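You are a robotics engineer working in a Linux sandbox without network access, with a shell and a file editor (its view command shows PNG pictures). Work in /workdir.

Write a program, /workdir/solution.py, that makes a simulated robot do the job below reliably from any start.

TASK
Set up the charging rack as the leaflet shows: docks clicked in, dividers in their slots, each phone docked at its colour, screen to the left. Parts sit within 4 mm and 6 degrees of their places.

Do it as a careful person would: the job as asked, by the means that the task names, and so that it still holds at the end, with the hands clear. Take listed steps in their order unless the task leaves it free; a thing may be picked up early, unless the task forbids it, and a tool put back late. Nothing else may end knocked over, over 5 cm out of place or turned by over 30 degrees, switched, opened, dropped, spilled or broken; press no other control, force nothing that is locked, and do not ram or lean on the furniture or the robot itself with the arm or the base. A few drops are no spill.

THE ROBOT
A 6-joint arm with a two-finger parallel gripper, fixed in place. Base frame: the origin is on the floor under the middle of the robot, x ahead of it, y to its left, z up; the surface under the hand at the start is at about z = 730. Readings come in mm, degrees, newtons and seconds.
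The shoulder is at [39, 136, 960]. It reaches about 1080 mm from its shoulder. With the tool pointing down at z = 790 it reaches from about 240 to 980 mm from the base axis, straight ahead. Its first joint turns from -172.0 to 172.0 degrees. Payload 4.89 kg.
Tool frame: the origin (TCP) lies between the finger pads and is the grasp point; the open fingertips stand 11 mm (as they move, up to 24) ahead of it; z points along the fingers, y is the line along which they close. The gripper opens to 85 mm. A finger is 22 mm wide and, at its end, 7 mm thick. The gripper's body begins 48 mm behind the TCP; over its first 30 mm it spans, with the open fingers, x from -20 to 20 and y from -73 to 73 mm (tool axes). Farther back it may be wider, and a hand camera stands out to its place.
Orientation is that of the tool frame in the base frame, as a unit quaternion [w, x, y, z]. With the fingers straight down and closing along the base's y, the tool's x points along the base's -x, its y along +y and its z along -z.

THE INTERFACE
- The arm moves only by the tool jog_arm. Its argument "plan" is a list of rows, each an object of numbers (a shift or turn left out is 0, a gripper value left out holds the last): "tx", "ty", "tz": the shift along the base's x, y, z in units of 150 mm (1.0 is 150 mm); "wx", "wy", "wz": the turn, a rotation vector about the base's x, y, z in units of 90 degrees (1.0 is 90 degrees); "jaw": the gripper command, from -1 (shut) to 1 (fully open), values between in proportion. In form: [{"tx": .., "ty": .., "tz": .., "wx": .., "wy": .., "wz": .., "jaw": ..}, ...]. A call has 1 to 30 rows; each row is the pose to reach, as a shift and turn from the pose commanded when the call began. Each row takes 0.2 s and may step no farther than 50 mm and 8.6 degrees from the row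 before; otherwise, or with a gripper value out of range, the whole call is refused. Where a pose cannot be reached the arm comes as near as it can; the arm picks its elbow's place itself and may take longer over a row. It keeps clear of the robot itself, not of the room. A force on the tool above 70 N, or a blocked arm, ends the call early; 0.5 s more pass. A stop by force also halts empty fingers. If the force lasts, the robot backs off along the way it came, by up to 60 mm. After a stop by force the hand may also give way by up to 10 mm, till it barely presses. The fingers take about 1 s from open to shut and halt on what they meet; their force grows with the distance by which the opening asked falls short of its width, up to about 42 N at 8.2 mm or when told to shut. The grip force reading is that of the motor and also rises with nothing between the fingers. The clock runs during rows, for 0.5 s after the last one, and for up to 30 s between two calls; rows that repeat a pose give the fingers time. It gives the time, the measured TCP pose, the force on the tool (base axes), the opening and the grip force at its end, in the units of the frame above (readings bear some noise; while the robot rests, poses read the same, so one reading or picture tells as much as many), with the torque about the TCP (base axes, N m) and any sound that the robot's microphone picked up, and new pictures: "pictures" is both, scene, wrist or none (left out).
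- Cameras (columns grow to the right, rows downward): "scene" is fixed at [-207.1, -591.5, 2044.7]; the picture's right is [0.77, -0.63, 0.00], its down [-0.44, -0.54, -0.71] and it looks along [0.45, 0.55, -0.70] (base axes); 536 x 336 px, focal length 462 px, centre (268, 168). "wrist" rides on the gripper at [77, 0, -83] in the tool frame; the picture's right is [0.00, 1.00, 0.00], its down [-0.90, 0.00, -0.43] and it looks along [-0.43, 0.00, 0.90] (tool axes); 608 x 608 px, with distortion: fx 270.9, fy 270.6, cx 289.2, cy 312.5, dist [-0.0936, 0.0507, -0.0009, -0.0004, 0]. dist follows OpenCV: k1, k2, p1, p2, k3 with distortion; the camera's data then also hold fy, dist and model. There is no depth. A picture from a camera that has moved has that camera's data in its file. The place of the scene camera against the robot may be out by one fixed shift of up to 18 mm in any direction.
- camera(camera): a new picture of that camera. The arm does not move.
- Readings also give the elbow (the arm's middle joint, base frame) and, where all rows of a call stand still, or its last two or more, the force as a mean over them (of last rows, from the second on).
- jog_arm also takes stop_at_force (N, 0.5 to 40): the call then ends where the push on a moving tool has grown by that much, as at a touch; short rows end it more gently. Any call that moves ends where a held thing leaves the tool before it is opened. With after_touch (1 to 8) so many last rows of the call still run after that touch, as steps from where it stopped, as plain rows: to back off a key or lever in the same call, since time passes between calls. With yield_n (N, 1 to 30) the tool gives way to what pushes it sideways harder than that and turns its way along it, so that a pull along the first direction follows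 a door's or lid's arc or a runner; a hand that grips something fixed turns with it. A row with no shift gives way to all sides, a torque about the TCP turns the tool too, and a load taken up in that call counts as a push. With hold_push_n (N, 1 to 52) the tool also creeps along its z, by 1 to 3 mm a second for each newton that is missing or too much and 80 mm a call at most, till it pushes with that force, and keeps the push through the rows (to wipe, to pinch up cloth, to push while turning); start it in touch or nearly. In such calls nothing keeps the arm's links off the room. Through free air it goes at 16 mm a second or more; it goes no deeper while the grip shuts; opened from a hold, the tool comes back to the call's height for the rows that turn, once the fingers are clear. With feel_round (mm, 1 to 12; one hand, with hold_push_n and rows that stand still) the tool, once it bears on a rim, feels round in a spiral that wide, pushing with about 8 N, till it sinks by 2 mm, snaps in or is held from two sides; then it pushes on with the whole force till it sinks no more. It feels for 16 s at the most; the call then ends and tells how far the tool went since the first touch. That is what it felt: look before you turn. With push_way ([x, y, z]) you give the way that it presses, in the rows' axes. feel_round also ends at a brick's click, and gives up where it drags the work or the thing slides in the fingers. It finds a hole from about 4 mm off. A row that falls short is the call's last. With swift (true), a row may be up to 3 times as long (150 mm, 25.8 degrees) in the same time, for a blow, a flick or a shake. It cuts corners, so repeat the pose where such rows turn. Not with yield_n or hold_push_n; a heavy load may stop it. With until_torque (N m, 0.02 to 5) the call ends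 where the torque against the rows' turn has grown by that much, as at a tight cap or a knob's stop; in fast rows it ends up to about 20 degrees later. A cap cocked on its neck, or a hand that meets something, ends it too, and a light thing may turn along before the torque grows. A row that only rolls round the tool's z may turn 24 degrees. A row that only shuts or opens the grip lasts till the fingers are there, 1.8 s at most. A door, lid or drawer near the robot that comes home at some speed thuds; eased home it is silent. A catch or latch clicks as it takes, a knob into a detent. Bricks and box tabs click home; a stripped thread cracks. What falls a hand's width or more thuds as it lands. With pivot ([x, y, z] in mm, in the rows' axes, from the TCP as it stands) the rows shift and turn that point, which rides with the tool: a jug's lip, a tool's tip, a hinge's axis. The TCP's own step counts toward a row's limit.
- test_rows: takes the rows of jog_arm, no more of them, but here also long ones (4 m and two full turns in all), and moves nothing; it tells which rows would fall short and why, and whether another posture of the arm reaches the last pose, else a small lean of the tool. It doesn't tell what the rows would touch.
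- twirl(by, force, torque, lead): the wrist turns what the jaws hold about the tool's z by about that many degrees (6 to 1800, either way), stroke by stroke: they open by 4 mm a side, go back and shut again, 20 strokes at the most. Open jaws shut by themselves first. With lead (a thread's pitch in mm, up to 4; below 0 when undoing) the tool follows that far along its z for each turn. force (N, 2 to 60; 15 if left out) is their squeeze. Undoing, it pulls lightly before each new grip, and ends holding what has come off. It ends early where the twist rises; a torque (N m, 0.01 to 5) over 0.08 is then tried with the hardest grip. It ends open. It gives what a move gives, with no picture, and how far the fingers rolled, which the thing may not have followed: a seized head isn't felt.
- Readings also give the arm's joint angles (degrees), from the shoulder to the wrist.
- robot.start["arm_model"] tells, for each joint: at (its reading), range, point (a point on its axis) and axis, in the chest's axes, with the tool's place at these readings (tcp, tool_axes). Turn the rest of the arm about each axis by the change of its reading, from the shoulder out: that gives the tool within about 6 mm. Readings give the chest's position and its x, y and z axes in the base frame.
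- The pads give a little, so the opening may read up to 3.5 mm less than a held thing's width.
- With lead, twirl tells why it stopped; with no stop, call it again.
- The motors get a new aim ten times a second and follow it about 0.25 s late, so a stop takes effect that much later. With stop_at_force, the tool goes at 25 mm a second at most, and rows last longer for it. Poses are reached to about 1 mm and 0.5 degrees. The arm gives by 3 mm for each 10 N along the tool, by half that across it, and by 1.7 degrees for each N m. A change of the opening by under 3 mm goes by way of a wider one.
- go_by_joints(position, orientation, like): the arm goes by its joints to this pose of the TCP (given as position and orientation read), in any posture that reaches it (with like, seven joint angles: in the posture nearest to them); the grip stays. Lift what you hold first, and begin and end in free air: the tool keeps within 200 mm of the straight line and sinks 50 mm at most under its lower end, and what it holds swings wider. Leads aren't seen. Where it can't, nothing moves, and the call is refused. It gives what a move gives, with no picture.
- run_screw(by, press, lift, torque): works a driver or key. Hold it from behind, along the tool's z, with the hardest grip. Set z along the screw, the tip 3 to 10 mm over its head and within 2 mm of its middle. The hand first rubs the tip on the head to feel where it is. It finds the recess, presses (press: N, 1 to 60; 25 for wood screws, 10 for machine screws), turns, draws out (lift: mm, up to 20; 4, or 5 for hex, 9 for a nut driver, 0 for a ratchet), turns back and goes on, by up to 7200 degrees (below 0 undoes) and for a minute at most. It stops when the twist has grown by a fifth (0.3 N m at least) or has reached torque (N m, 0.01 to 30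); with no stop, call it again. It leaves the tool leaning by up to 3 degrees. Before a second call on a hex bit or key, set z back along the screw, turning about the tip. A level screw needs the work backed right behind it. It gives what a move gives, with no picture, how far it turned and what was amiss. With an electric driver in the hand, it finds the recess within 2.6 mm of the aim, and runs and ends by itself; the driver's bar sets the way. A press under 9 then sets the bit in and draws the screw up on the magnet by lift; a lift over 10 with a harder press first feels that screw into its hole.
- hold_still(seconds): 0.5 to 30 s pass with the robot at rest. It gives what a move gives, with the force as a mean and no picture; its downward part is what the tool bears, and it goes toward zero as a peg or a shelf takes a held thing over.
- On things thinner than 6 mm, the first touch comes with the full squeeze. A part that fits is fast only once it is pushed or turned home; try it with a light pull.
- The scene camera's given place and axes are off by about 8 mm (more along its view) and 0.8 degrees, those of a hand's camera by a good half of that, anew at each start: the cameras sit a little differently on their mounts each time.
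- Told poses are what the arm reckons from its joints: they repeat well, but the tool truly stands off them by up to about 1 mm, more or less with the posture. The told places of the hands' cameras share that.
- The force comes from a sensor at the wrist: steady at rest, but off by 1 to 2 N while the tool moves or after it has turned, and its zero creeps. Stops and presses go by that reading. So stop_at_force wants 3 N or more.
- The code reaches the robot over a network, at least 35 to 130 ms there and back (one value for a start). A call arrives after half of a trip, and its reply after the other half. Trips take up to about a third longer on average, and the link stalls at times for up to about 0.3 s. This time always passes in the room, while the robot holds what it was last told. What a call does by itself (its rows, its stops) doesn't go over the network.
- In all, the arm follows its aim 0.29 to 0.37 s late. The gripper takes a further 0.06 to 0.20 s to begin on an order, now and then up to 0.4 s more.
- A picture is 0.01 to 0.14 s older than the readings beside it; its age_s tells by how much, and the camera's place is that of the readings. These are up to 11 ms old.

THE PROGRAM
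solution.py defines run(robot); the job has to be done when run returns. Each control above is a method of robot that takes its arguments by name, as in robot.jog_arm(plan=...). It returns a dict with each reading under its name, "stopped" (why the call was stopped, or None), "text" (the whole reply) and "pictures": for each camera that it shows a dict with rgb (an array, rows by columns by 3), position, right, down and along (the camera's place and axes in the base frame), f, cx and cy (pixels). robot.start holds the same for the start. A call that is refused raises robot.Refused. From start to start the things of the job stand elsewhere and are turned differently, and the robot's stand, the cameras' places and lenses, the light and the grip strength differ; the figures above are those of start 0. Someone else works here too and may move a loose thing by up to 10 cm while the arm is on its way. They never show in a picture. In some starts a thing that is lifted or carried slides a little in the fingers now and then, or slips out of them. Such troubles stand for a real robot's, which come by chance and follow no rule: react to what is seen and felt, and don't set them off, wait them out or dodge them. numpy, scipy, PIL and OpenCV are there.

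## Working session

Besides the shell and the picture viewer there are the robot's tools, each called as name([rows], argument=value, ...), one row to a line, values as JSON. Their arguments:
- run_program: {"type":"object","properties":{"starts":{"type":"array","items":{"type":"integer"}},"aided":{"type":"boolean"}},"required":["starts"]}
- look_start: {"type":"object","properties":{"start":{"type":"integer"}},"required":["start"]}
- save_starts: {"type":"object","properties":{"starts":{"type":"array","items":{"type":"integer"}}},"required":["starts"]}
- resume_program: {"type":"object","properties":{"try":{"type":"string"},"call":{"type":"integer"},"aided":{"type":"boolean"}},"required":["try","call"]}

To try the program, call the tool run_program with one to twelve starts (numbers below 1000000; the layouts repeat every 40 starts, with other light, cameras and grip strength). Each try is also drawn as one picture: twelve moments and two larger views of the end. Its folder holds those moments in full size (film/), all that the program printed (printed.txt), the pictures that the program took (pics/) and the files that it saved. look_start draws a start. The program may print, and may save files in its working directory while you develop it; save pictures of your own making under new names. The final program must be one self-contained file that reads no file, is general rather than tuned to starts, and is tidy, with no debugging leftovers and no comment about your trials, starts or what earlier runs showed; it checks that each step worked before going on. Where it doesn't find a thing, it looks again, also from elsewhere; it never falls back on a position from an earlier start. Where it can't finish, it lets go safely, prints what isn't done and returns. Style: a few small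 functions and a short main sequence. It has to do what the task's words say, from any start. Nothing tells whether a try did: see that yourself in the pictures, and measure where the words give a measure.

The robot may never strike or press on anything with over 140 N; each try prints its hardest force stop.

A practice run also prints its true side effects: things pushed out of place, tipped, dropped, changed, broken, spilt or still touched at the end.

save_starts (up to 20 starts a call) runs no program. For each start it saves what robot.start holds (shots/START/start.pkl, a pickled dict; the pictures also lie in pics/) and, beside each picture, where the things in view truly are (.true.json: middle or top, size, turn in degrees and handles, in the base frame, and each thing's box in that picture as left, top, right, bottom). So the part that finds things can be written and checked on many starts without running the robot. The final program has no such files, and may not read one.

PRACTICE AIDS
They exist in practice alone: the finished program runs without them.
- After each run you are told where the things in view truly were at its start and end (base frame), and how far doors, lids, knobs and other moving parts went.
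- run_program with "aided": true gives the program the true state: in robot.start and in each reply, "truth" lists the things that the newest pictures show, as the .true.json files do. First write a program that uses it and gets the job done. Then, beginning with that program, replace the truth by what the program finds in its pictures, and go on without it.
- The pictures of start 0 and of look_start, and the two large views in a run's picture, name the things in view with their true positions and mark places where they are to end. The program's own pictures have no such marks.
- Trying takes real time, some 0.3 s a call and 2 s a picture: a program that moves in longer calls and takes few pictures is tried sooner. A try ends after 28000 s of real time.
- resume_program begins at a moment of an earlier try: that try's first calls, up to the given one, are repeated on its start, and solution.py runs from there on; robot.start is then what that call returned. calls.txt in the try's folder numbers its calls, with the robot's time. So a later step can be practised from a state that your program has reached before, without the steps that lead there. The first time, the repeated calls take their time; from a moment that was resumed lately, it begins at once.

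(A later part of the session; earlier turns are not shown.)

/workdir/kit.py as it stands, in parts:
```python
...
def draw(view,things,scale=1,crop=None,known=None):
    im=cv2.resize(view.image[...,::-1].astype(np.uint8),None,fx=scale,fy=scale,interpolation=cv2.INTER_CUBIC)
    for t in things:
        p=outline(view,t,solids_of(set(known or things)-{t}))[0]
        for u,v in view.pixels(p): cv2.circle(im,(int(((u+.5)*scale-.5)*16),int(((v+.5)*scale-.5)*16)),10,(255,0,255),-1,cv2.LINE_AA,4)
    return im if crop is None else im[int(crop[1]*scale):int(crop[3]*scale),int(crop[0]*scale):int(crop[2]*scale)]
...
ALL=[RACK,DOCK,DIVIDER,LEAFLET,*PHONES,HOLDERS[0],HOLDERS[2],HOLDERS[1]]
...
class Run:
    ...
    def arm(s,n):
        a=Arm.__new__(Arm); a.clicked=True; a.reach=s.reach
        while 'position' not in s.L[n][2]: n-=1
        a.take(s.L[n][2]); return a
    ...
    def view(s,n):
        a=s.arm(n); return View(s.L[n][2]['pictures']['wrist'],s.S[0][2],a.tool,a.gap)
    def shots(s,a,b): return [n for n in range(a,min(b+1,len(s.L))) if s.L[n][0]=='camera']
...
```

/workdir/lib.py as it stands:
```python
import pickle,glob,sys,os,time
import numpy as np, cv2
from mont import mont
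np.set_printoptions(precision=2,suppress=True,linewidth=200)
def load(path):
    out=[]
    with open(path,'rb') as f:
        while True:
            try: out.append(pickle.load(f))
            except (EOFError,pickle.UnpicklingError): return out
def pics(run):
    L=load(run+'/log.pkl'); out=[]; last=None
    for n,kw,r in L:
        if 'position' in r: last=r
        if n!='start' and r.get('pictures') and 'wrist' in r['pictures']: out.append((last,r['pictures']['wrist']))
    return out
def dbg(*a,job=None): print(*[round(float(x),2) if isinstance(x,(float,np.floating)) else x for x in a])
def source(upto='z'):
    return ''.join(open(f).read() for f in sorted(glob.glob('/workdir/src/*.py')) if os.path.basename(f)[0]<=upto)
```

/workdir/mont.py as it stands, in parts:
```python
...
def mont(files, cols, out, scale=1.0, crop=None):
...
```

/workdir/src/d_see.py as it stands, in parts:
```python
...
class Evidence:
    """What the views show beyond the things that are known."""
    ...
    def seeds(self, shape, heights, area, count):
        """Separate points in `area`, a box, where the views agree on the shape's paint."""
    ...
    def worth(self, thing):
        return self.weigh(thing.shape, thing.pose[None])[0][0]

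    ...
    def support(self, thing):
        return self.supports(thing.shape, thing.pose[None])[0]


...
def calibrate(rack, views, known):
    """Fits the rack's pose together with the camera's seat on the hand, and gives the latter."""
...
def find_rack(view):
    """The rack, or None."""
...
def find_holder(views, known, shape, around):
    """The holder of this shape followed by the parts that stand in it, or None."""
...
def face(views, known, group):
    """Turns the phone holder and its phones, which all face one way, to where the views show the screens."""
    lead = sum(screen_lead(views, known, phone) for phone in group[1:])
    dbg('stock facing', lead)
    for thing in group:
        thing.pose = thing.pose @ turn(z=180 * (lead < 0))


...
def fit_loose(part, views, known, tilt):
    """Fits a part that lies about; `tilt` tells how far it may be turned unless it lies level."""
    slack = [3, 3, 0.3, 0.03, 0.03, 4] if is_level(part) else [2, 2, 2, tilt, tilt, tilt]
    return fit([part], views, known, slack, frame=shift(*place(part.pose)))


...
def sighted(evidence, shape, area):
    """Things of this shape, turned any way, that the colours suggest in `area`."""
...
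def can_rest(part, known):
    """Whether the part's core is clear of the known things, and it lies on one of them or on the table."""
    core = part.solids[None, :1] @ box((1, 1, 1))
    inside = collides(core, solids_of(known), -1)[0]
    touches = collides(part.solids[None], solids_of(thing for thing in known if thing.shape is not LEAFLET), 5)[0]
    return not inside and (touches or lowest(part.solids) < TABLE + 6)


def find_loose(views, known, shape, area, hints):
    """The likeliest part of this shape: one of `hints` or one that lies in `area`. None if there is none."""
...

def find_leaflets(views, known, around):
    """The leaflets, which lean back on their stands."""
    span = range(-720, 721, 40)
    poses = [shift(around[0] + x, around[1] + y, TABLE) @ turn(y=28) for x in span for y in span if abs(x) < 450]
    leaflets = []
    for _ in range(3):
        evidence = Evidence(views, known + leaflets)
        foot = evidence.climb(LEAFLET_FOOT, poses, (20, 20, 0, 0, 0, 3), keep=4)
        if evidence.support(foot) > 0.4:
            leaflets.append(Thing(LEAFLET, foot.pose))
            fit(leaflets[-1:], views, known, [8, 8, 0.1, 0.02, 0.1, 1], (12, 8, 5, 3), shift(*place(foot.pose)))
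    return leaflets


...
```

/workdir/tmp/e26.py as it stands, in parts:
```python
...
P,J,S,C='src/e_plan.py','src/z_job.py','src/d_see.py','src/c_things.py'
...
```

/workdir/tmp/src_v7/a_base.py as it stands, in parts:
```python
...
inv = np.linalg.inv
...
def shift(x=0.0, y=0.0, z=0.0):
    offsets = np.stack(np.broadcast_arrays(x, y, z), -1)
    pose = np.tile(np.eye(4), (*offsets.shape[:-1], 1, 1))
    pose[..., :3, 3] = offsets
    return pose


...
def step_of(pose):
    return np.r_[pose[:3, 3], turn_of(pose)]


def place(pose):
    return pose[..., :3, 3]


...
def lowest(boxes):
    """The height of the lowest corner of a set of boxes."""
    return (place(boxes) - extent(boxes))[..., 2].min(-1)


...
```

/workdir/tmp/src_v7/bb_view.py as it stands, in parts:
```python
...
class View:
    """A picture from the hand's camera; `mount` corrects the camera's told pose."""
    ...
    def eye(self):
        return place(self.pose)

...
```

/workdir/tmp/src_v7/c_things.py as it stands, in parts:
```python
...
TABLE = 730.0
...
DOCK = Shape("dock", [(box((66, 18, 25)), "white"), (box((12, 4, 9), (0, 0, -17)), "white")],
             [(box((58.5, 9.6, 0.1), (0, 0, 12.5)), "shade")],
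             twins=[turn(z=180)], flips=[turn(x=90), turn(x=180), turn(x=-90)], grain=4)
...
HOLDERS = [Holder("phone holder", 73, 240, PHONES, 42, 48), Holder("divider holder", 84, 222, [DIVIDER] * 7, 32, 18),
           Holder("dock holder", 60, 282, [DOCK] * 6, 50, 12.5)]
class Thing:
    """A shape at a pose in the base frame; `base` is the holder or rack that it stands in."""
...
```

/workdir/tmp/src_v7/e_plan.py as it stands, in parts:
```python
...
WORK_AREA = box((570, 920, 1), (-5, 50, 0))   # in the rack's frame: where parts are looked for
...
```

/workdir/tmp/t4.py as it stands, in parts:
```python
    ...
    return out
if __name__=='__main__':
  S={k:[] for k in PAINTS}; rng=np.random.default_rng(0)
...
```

View /workdir/tmp/ends.png

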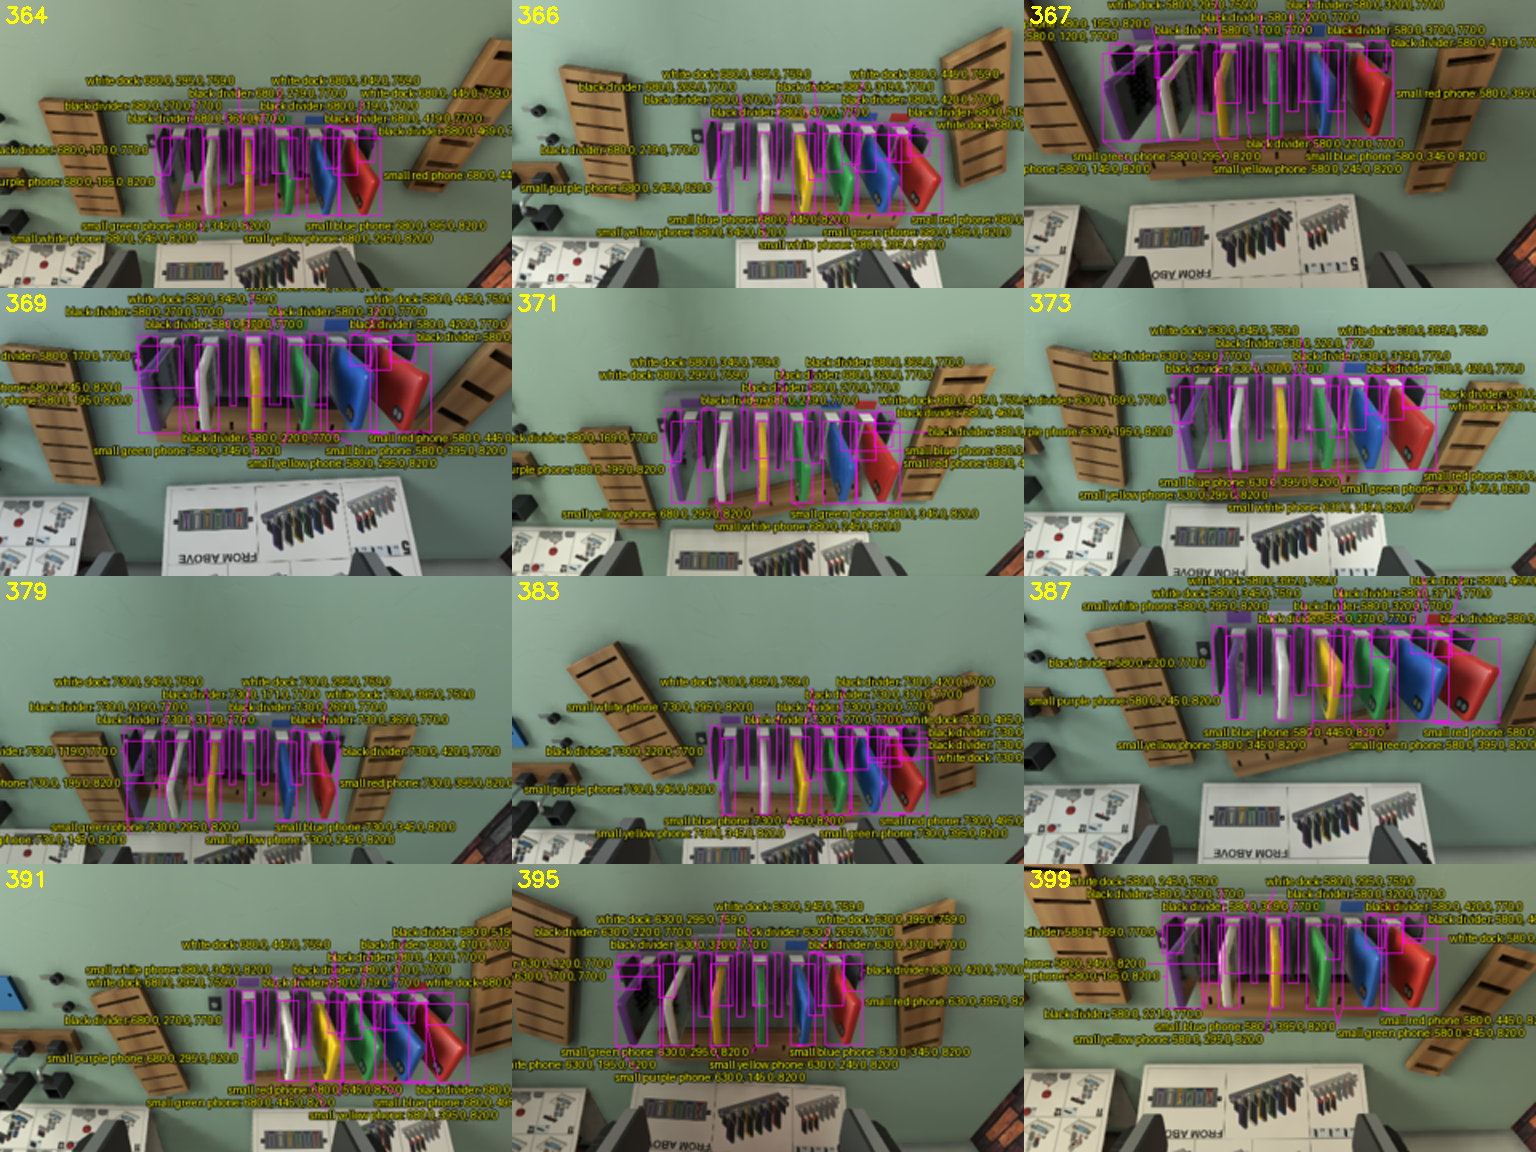

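View /workdir/tmp/m.png

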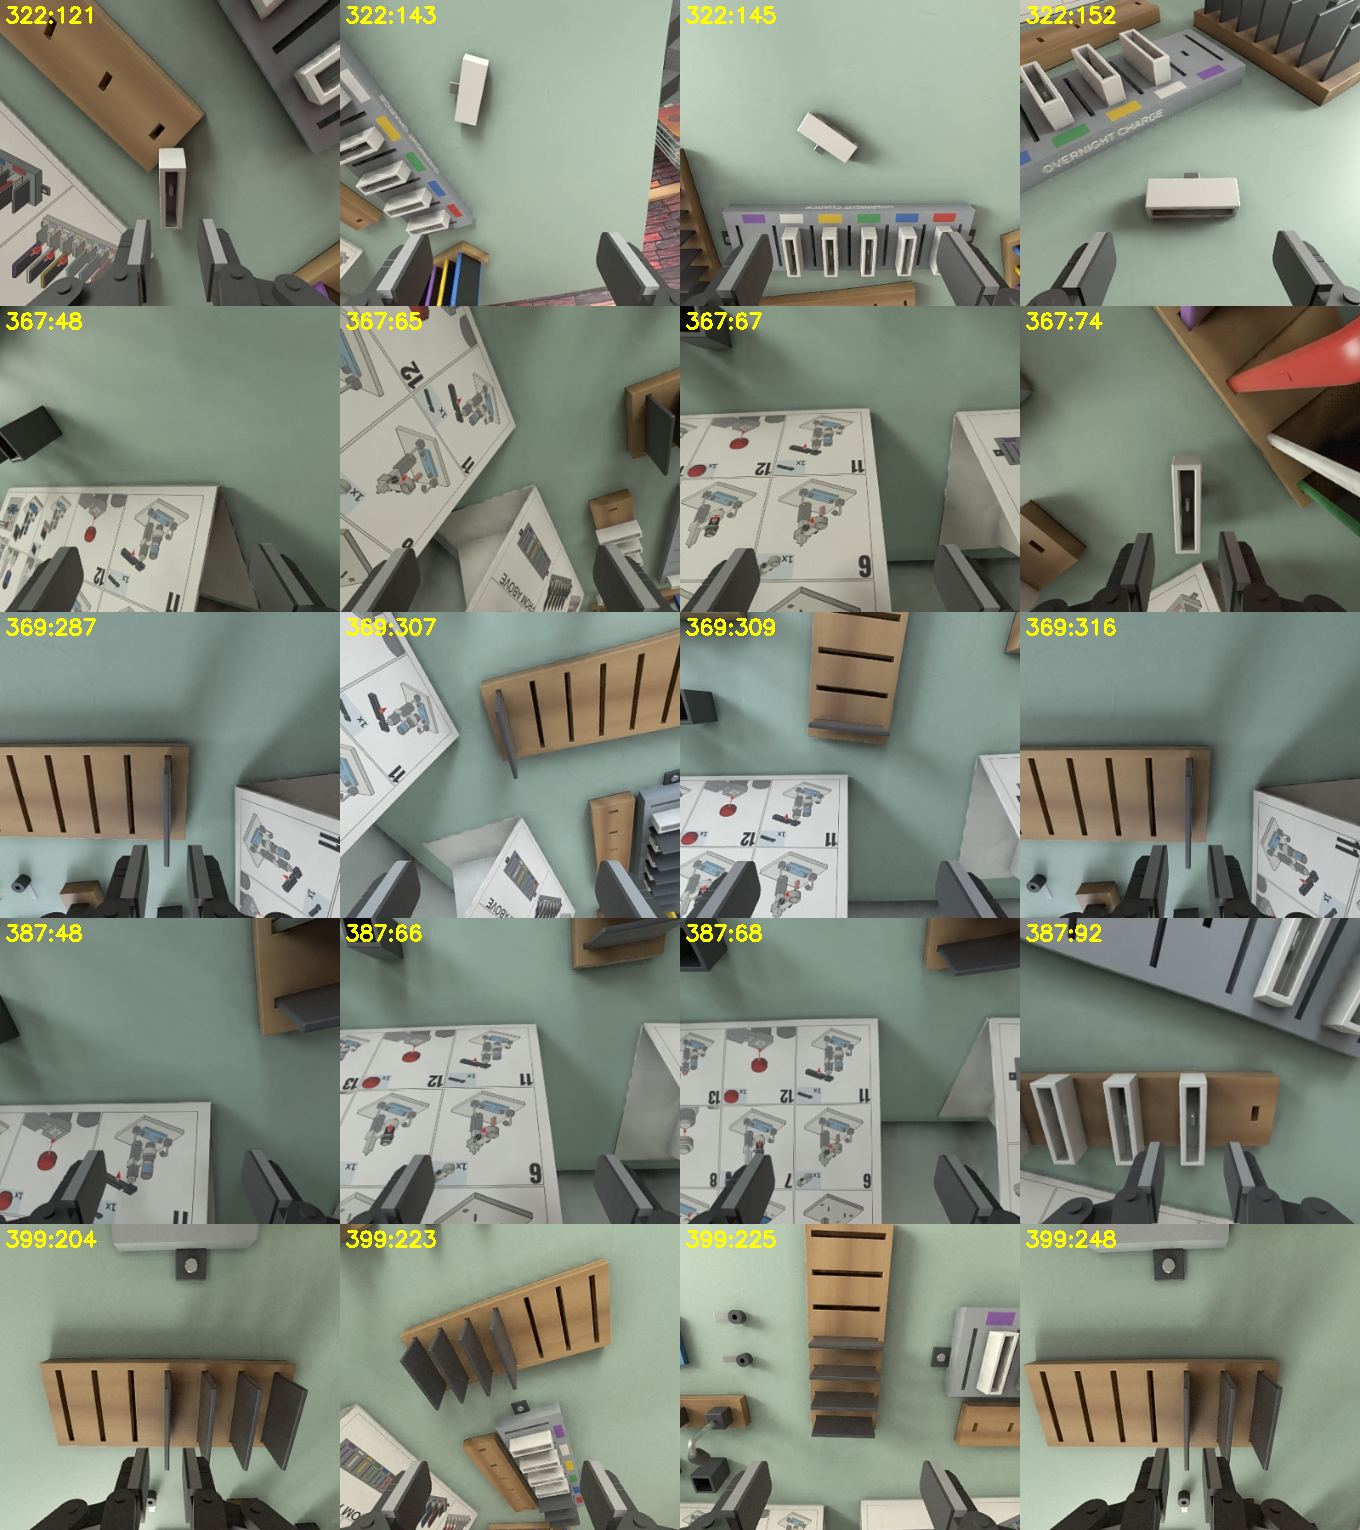

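```bash
cd /workdir; cat runs/027_start367/pics/003_wrist.json | head -c 700; echo; cat > tmp/o1.py <<'E'
# the survey again, offline, from the pictures of a try of the final program
import os; os.environ['UPTO']='z'
from kit import *
import kit,json
np.set_printoptions(precision=2,suppress=True,linewidth=200)
V=os.environ.get('V')
def dbg(*a,job=None):
    if V: print('   ',*[round(float(x),2) if isinstance(x,(float,np.floating)) else x for x in a],flush=True)
kit.dbg=dbg
R0=Run('025_start159'); v0=R0.view(R0.shots(0,40)[0]); C=inv(v0.tool)@v0.told; del R0
def shot(f,mount,gap=85):
    p=json.load(open(f[:-3]+'json')); p['rgb']=cv2.imread(f)[...,::-1]
    told=shift(*p['position']); told[:3,:3]=np.transpose([p['right'],p['down'],p['along']])
    return View(p,mount,told@inv(C),gap)
def survey(d):
    F=sorted(glob.glob(glob.glob('runs/*'+d)[-1]+'/pics/*_wrist.png'))[1:]
    views=[shot(f,np.eye(4)) for f in F[:7]]; rack=find_rack(views[0]); mount=calibrate(rack,views,[])
    views=[shot(f,mount) for f in F[7:12]]; T=[rack]; c=place(rack.pose)
    for s in HOLDERS: T+=find_holder(views,T,s,c)
    views+=[shot(F[12],mount)]
    face(views,T,[T[1],*(t for t in T if t.base is T[1])])
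    return T,views,mount,F
if __name__=='__main__':
  for d in sys.argv[1:]:
    T,views,mount,F=survey(d); pickle.dump(([(ALL.index(t.shape),t.pose,T.index(t.base) if t.base else None) for t in T],mount,F),open(f'tmp/sv_{d[-3:]}.pkl','wb'))
    L=find_leaflets(views,T,place(T[0].pose)); print(d,'leaflets',[step_of(l.pose).round().tolist() for l in L]); T+=L
    for k in range(6-sum(t.shape is DOCK for t in T)):
        hints=[Thing(DOCK,h.pose@s,h) for h in T if isinstance(h.shape,Holder) and DOCK in h.shape.parts for s in h.shape.places]
        q=find_loose(views,T,DOCK,T[0].pose@WORK_AREA,hints); print('   dock',q and step_of(q.pose)); T+=[q] if q else []
    ims=[draw(v,T,1,None,T) for v in views]; mont(ims,3,f'tmp/m{d[-3:]}.png')
E
(V=1 timeout 500 ./py tmp/o1.py 027_start387 > tmp/a.txt 2>&1 &); V=1 timeout 500 ./py tmp/o1.py 027_start367 > tmp/b.txt 2>&1; sleep 8; cut -c1-200 tmp/b.txt tmp/a.txt
```

```text
{"position": [464.7, 280.3, 1139.4], "right": [0.0041, 1.0, -0.0024], "down": [0.7597, -0.0015, 0.6503], "along": [0.6503, -0.0045, -0.7597], "f": 270.9, "cx": 289.2, "cy": 312.5, "fy": 270.6, "dist": [-0.0936, 0.0507, -0.0009, -0.0004, 0], "model": "radial", "age_s": 0.039}
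    rack 0.98
    calibrated [ 1.39  0.98  9.48 -0.27  0.31  1.05] [580.67 269.59 751.24  -0.06  -0.05  -0.17]
    holder [0.73, 0.86]
    stock b0.8 y0.7 p0.7 r0.7 w0.7 g0.6
    holder [0.86, 0.82]
    stock b0.7 b0.8 b0.8 b0.8 b0.9 b0.9 b0.9
    holder [0.98, 0.73]
    stock w-0.4 w1.0 w1.0 w1.0 w1.0 w-0.2
    stock facing 1938.02
027_start367 leaflets [[817.0, 240.0, 730.0, -1.0, 28.0, 3.0], [1034.0, 663.0, 730.0, -0.0, 28.0, 0.0], [820.0, -250.0, 730.0, 2.0, 28.0, -6.0]]
    candidate [745.99  68.08 752.75] 0.96 0.94 1882.33
    candidate [743.48  68.12 751.48] 0.52 0.68 1446.02
    candidate [746.05  68.05 752.63] 0.96 0.94 1877.1
    candidate [747.29  69.94 751.78] 0.32 0.48 1208.61
    candidate [748.37  69.67 753.37] 0.48 0.55 1320.9
    candidate [744.69  68.62 754.14] 0.44 0.73 1617.11
    candidate [746.04  67.81 753.  ] 0.84 0.94 1869.1
    candidate [747.53  70.07 752.32] 0.4 0.45 1120.94
    candidate [746.1   67.69 752.56] 0.38 0.57 1332.9
    loose dock [1807. 1803. 1578.  863.  813.  636.]
   dock [746.05  68.05 752.63  13.58 -23.77 125.82]
    candidate [825.   -84.67 751.72] 0.35 0.62 527.11
    candidate [683.48 613.54 756.45] 0.06 0.7 613.54
    candidate [826.73 -88.71 751.38] 0.38 0.65 567.59
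    candidate [822.52 -86.76 753.54] 0.38 0.47 416.9
    candidate [824.84 -88.41 753.05] 0.4 0.52 417.64
    candidate [826.28 -92.61 753.17] 0.44 0.59 479.46
    candidate [683.69 612.72 751.5 ] 0.01 0.65 529.32
    candidate [683.13 613.32 756.29] 0.07 0.67 588.02
    candidate [682.25 608.82 756.58] 0.0 0.41 306.23
    candidate [683.48 613.84 755.74] 0.0 0.47 379.92
    candidate [683.12 613.29 755.52] 0.11 0.56 433.19
    candidate [680.59 607.71 755.85] 0.01 0.36 272.12
    loose dock [216. 211. 182. 169. 160.  47.]
   dock [826.73 -88.71 751.38 -83.18  83.36 -74.02]
    rack 0.98
    calibrated [-2.95  2.19 -0.4   0.54  0.2  -0.03] [580.59 370.88 750.83   0.06  -0.01   0.17]
    holder [0.81, 0.87]
    stock b0.7 y0.8 p0.8 r0.7 w0.6 g0.6
    holder [0.89, 0.79]
    stock b0.8 b0.9 b0.9 b0.9 b0.9 b0.9 b0.8
    holder [0.97, 0.75]
    stock w-0.4 w1.0 w1.0 w1.0 w1.0 w-0.4
    stock facing 720.74
027_start387 leaflets [[825.0, 372.0, 730.0, -0.0, 28.0, 0.0], [824.0, -144.0, 730.0, 1.0, 28.0, -6.0], [1032.0, 766.0, 730.0, -0.0, 28.0, 0.0]]
    candidate [609.44 593.9  750.03] 0.96 0.96 3474.44
    candidate [609.3  593.62 751.2 ] 0.94 0.96 3519.21
    candidate [609.43 593.9  750.03] 0.96 0.96 3473.71
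    candidate [610.   595.15 747.62] 0.44 0.66 2684.33
    loose dock [3792. 3322. 3322. 1186.]
   dock [ 609.3   593.62  751.2     0.      0.   -178.87]
    candidate [828.95   7.49 750.66] 0.43 0.69 627.14
    candidate [859.09 168.75 763.93] 0.53 0.55 273.33
    candidate [888.48 583.58 764.11] 0.23 0.63 285.22
    candidate [596.64 730.52 764.41] 0.19 0.33 140.63
    candidate [829.     7.55 750.5 ] 0.44 0.69 628.94
    candidate [828.15   8.92 752.16] 0.41 0.63 539.36
    candidate [829.04   8.32 750.62] 0.44 0.53 448.8
    candidate [826.41   8.58 753.92] 0.34 0.44 433.94
    candidate [859.85 168.99 763.06] 0.56 0.56 254.87
    candidate [857.87 170.79 764.97] 0.53 0.4 212.94
    candidate [862.13 167.34 766.82] 0.43 -0.06 -37.65
    candidate [858.75 170.66 765.88] 0.53 0.54 246.68
    loose dock [277. 271. 220. 198. 147. 144.]
   dock [829.     7.55 750.5   74.04  75.04  43.48]
```

```bash
cd /workdir; ./py - <<'E'
import cv2,numpy as np
a=cv2.imread('tmp/m367.png'); b=cv2.imread('tmp/m387.png'); print(a.shape)
h=a.shape[0]//2; w=a.shape[1]//3
cv2.imwrite('tmp/m.png',np.vstack([a[:h],b[:h]]))
E
grep -h -A4 "\] loose " runs/01[5-9]*/debug.txt runs/02[0-2]*/debug.txt | grep "\] loose" | sed 's/.*loose //' | awk '{s=$0; sub(/.*\[ */,"",s); split(s,a,/[. ]/); if (a[1]!="" && a[1]!="]") print $1, a[1]}' | sort -k2 -n | awk '$2<1800{printf "%s:%s ",$1,$2} END{print "\n",NR}'
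```

```text
(1216, 1824, 3)
divider:18 divider:54 divider:62 divider:79 blue:100] blue:100] divider:100] divider:100] divider:100] divider:100] divider:100] divider:100] divider:100] divider:100] divider:100] divider:100] divider:100] divider:100] divider:100] divider:100] divider:100] divider:100] divider:100] divider:100] divider:100] divider:100] divider:100] divider:100] divider:100] divider:100] divider:100] divider:100] divider:100] divider:100] divider:100] divider:100] divider:100] divider:100] divider:100] divider:100] divider:100] divider:100] divider:100] divider:100] divider:100] divider:100] divider:100] divider:100] divider:100] divider:100] divider:100] divider:100] divider:100] divider:100] divider:100] divider:100] divider:100] divider:100] divider:100] divider:100] divider:100] divider:100] divider:100] divider:100] divider:100] divider:100] divider:100] divider:100] divider:100] divider:100] divider:100] divider:100] divider:100] divider:100] divider:100] divider:100] divider:100] divider:100] divider:100] divider:100] divider:100] divider:100] divider:100] divider:100] divider:100] divider:100] divider:100] divider:100] divider:100] divider:100] divider:100] divider:100] divider:100] divider:100] divider:100] divider:100] divider:100] divider:100] divider:100] divider:100] dock:100] dock:100] dock:100] dock:100] dock:100] dock:100] divider:184 divider:187 divider:204 divider:204 divider:204 divider:241 divider:251 divider:251 divider:272 divider:289 dock:293 divider:295 divider:295 divider:307 divider:313 divider:326 dock:330 dock:331 divider:338 divider:346 divider:373 divider:377 divider:377 divider:380 divider:390 divider:391 divider:410 divider:410 divider:423 divider:430 divider:430 divider:430 divider:431 divider:431 divider:462 divider:504 dock:509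 divider:514 divider:514 divider:514 divider:514 divider:538 divider:561 divider:561 divider:587 divider:587 divider:587 divider:587 divider:607 divider:607 divider:607 divider:607 divider:607 divider:608 divider:608 divider:608 divider:608 divider:618 divider:618 divider:618 divider:618 divider:618 divider:618 divider:618 divider:618 divider:618 divider:629 divider:629 divider:629 divider:629 divider:629 divider:643 divider:643 divider:643 divider:643 divider:655 divider:655 divider:655 divider:655 divider:655 divider:688 divider:688 divider:688 divider:688 divider:688 divider:694 divider:694 divider:694 divider:694 divider:797 divider:1005 divider:1005 blue:1052 white:1087 divider:1089 divider:1292 divider:1362 divider:1362 divider:1362 divider:1362 white:1369 white:1451 divider:1531 dock:1542 green:1590 white:1598 green:1636 dock:1644 dock:1644 red:1691 divider:1730 
 615
```

View /workdir/tmp/m.png

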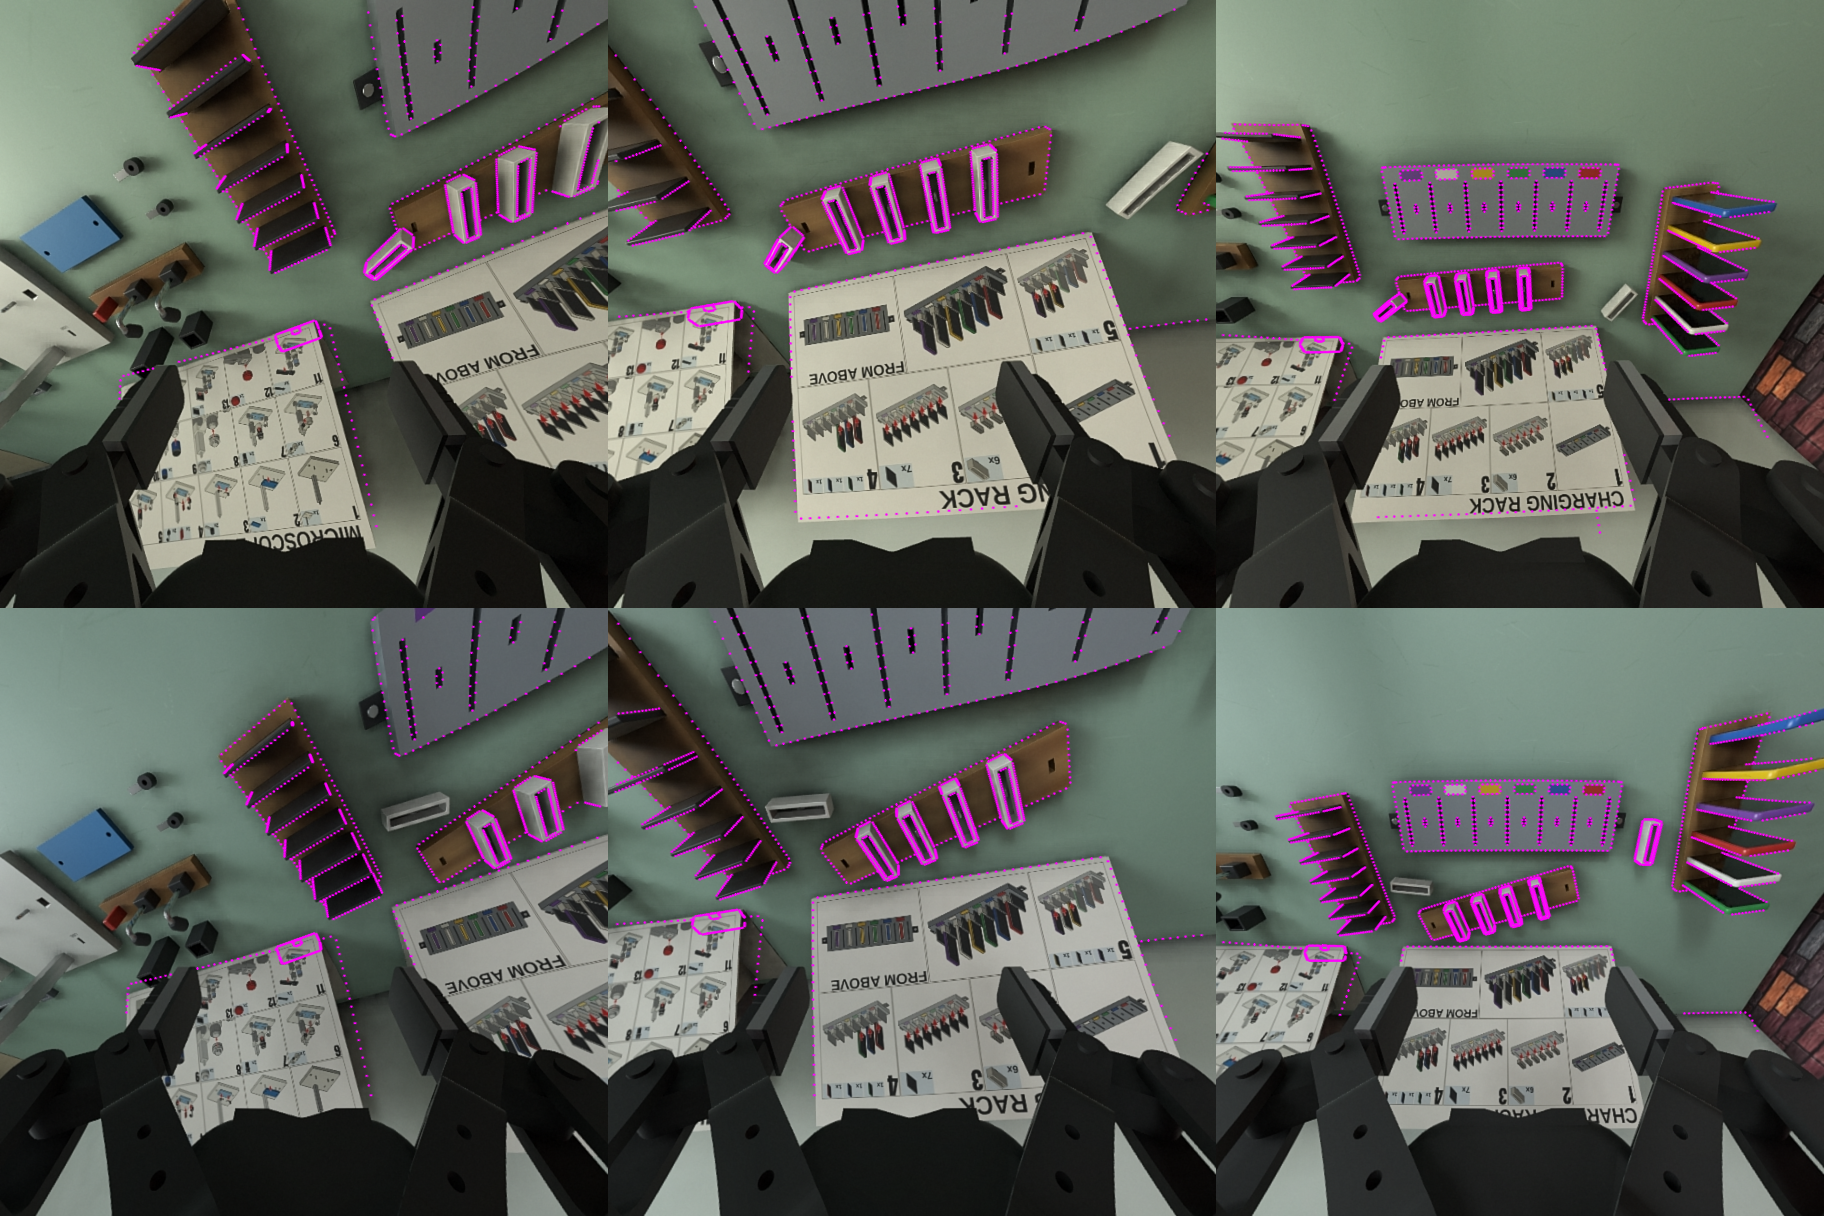

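```bash
cd /workdir; cat > tmp/o2.py <<'E'
from tmp.o1 import *
def again(d):
    rows,mount,F=pickle.load(open(f'tmp/sv_{d}.pkl','rb')); T=[Thing(ALL[k],p) for k,p,b in rows]
    for t,(k,p,b) in zip(T,rows): t.base=None if b is None else T[b]
    return T,[shot(f,mount) for f in F[7:13]]
if __name__=='__main__':
  d=sys.argv[1]; T,views=again(d); T+=find_leaflets(views,T,place(T[0].pose)); area=T[0].pose@WORK_AREA
  T.append(find_loose(views,T,DOCK,area,[]))
  ev=Evidence(views,T); S=ev.seeds(DOCK,TABLE + np.array([4, 15, 30, 50, 75]),area,30); print(len(S),S[12:].round().tolist())
  for s,q in zip(S,sighted(ev,DOCK,area)):
    a=(ev.support(q),ev.worth(q)); p=place(q.pose).copy(); sh=fit_loose(q,views,T,6)
    print(s,p,'%.2f %.0f'%a,'->',place(q.pose),'share %.2f sup %.2f'%(sh,ev.support(q)),can_rest(q,T),'lowest %.1f'%lowest(q.solids),'up %.2f'%q.pose[2,2])
E
(timeout 500 ./py tmp/o2.py 387 > tmp/a.txt 2>&1 &); timeout 500 ./py tmp/o2.py 367 > tmp/b.txt 2>&1; sleep 6; cut -c1-200 tmp/b.txt tmp/a.txt
```

```text
29 [[729.0, 295.0, 760.0], [825.0, 31.0, 734.0], [801.0, 119.0, 760.0], [789.0, 379.0, 760.0], [537.0, 235.0, 780.0], [761.0, 51.0, 760.0], [725.0, 247.0, 760.0], [721.0, 87.0, 745.0], [637.0, -141.0,
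[729.47 486.76 745.  ] [744.91 476.36 751.91] 0.95 4092 -> [744.68 475.98 751.23] share 0.82 sup 0.96 False lowest 738.0 up -1.00
[829.47 -73.24 734.  ] [823.05 -85.13 752.49] 0.68 629 -> [825.   -84.67 751.72] share 0.35 sup 0.62 True lowest 733.3 up -0.40
[581.47 446.76 734.  ] [564.33 427.48 739.39] 0.69 661 -> [564.39 426.77 741.4 ] share 0.19 sup -0.32 False lowest 729.1 up 0.14
[581.47  90.76 734.  ] [590.59 123.15 739.2 ] 0.31 160 -> [590.74 123.01 739.17] share 0.35 sup 0.37 False lowest 730.0 up 0.01
[861.47 450.76 780.  ] [883.99 450.82 772.75] 0.80 619 -> [884.77 450.4  774.34] share 0.16 sup 0.69 False lowest 738.3 up 0.43
[813.47 270.76 734.  ] [814.52 272.83 748.22] 0.23 177 -> [815.23 274.   746.08] share 0.48 sup 0.15 False lowest 727.7 up -0.78
[ 581.47 -141.24  745.  ] [ 580.42 -145.91  765.08] -0.29 -138 -> [ 579.5  -144.78  764.19] share 0.15 sup -0.36 True lowest 729.5 up 0.55
[689.47 610.76 760.  ] [683.47 613.63 756.46] 0.70 621 -> [683.48 613.54 756.45] share 0.06 sup 0.70 True lowest 732.8 up 0.94
[ 537.47 -141.24  760.  ] [ 535.08 -143.22  764.56] -0.19 -80 -> [ 532.22 -142.48  764.15] share 0.18 sup -0.35 True lowest 729.9 up 0.61
[817.47 190.76 734.  ] [829.28 187.57 741.52] 0.21 160 -> [829.97 188.62 741.1 ] share 0.60 sup 0.14 False lowest 728.1 up -0.21
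[473.47 -29.24 745.  ] [481.51 -25.72 752.27] 0.04 13 -> [481.71 -25.09 749.93] share 0.12 sup -0.14 False lowest 728.3 up 0.97
[729.47 194.76 760.  ] [720.98 204.26 752.52] 0.30 100 -> [718.69 205.84 753.76] share 0.55 sup -0.22 False lowest 731.9 up 1.00
29 [[629.0, -40.0, 805.0], [821.0, 280.0, 734.0], [821.0, 528.0, 734.0], [541.0, 348.0, 780.0], [561.0, 72.0, 760.0], [761.0, 380.0, 734.0], [741.0, 428.0, 760.0], [441.0, 872.0, 805.0], [633.0, 672.0
[693.07 224.02 734.  ] [685.01 209.44 753.63] 0.96 3155 -> [685.4  209.12 750.82] share 0.82 sup 0.97 False lowest 737.3 up -1.00
[833.07  24.02 734.  ] [827.68   8.39 750.28] 0.71 682 -> [828.95   7.49 750.66] share 0.43 sup 0.69 True lowest 730.9 up -0.19
[581.07 548.02 734.  ] [583.34 518.47 739.09] 0.72 541 -> [581.64 519.21 739.12] share 0.46 sup 0.69 False lowest 730.0 up 0.01
[581.07 192.02 734.  ] [585.29 224.56 739.12] 0.29 153 -> [583.5  224.4  739.14] share 0.52 sup 0.20 False lowest 730.0 up 0.00
[837.07 160.02 745.  ] [858.   167.48 765.29] 0.52 339 -> [859.09 168.75 763.93] share 0.53 sup 0.55 True lowest 728.7 up -0.57
[861.07 584.02 745.  ] [888.39 585.14 762.97] 0.60 322 -> [888.48 583.58 764.11] share 0.23 sup 0.63 True lowest 733.3 up 0.79
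[537.07 -39.98 745.  ] [534.46 -41.25 765.94] -0.26 -119 -> [532.45 -41.57 766.43] share 0.37 sup -0.30 True lowest 730.9 up 0.52
[821.07 360.02 734.  ] [833.54 388.58 741.52] 0.35 309 -> [836.3  389.07 740.  ] share 0.55 sup 0.20 False lowest 728.1 up -0.20
[821.07 476.02 734.  ] [830.43 463.36 744.17] 0.30 269 -> [832.66 463.47 744.12] share 0.44 sup 0.14 False lowest 730.3 up -0.27
[625.07 488.02 745.  ] [614.71 476.59 739.29] 0.67 235 -> [613.2  476.88 740.61] share 0.69 sup -0.96 False lowest 730.2 up 0.12
[601.07 740.02 745.  ] [595.06 727.47 763.91] 0.60 204 -> [596.64 730.52 764.41] share 0.19 sup 0.33 True lowest 730.1 up 0.12
[581.07 -39.98 745.  ] [558.77 -85.64 770.48] -0.70 -189 -> [559.04 -87.18 771.68] share 0.03 sup -0.66 False lowest 739.1 up 0.01
```

```bash
cd /workdir && ls && wc -l src/* solution.py && cmp solution.py tmp/final_v7.py && echo same
```

```text
ba0.py
build.py
dev.py
exp1.py
exp_head.py
geo0.py
kit.py
lib.py
mont.py
pics
pv.py
py
reach0.py
runs
shots
show.py
solution.py
src
start0
tmp
tr.py
   130 src/a_base.py
   157 src/b_arm.py
   100 src/bb_view.py
   129 src/c_things.py
   382 src/d_see.py
   192 src/e_plan.py
   414 src/z_job.py
  1479 solution.py
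  2983 total
same
```

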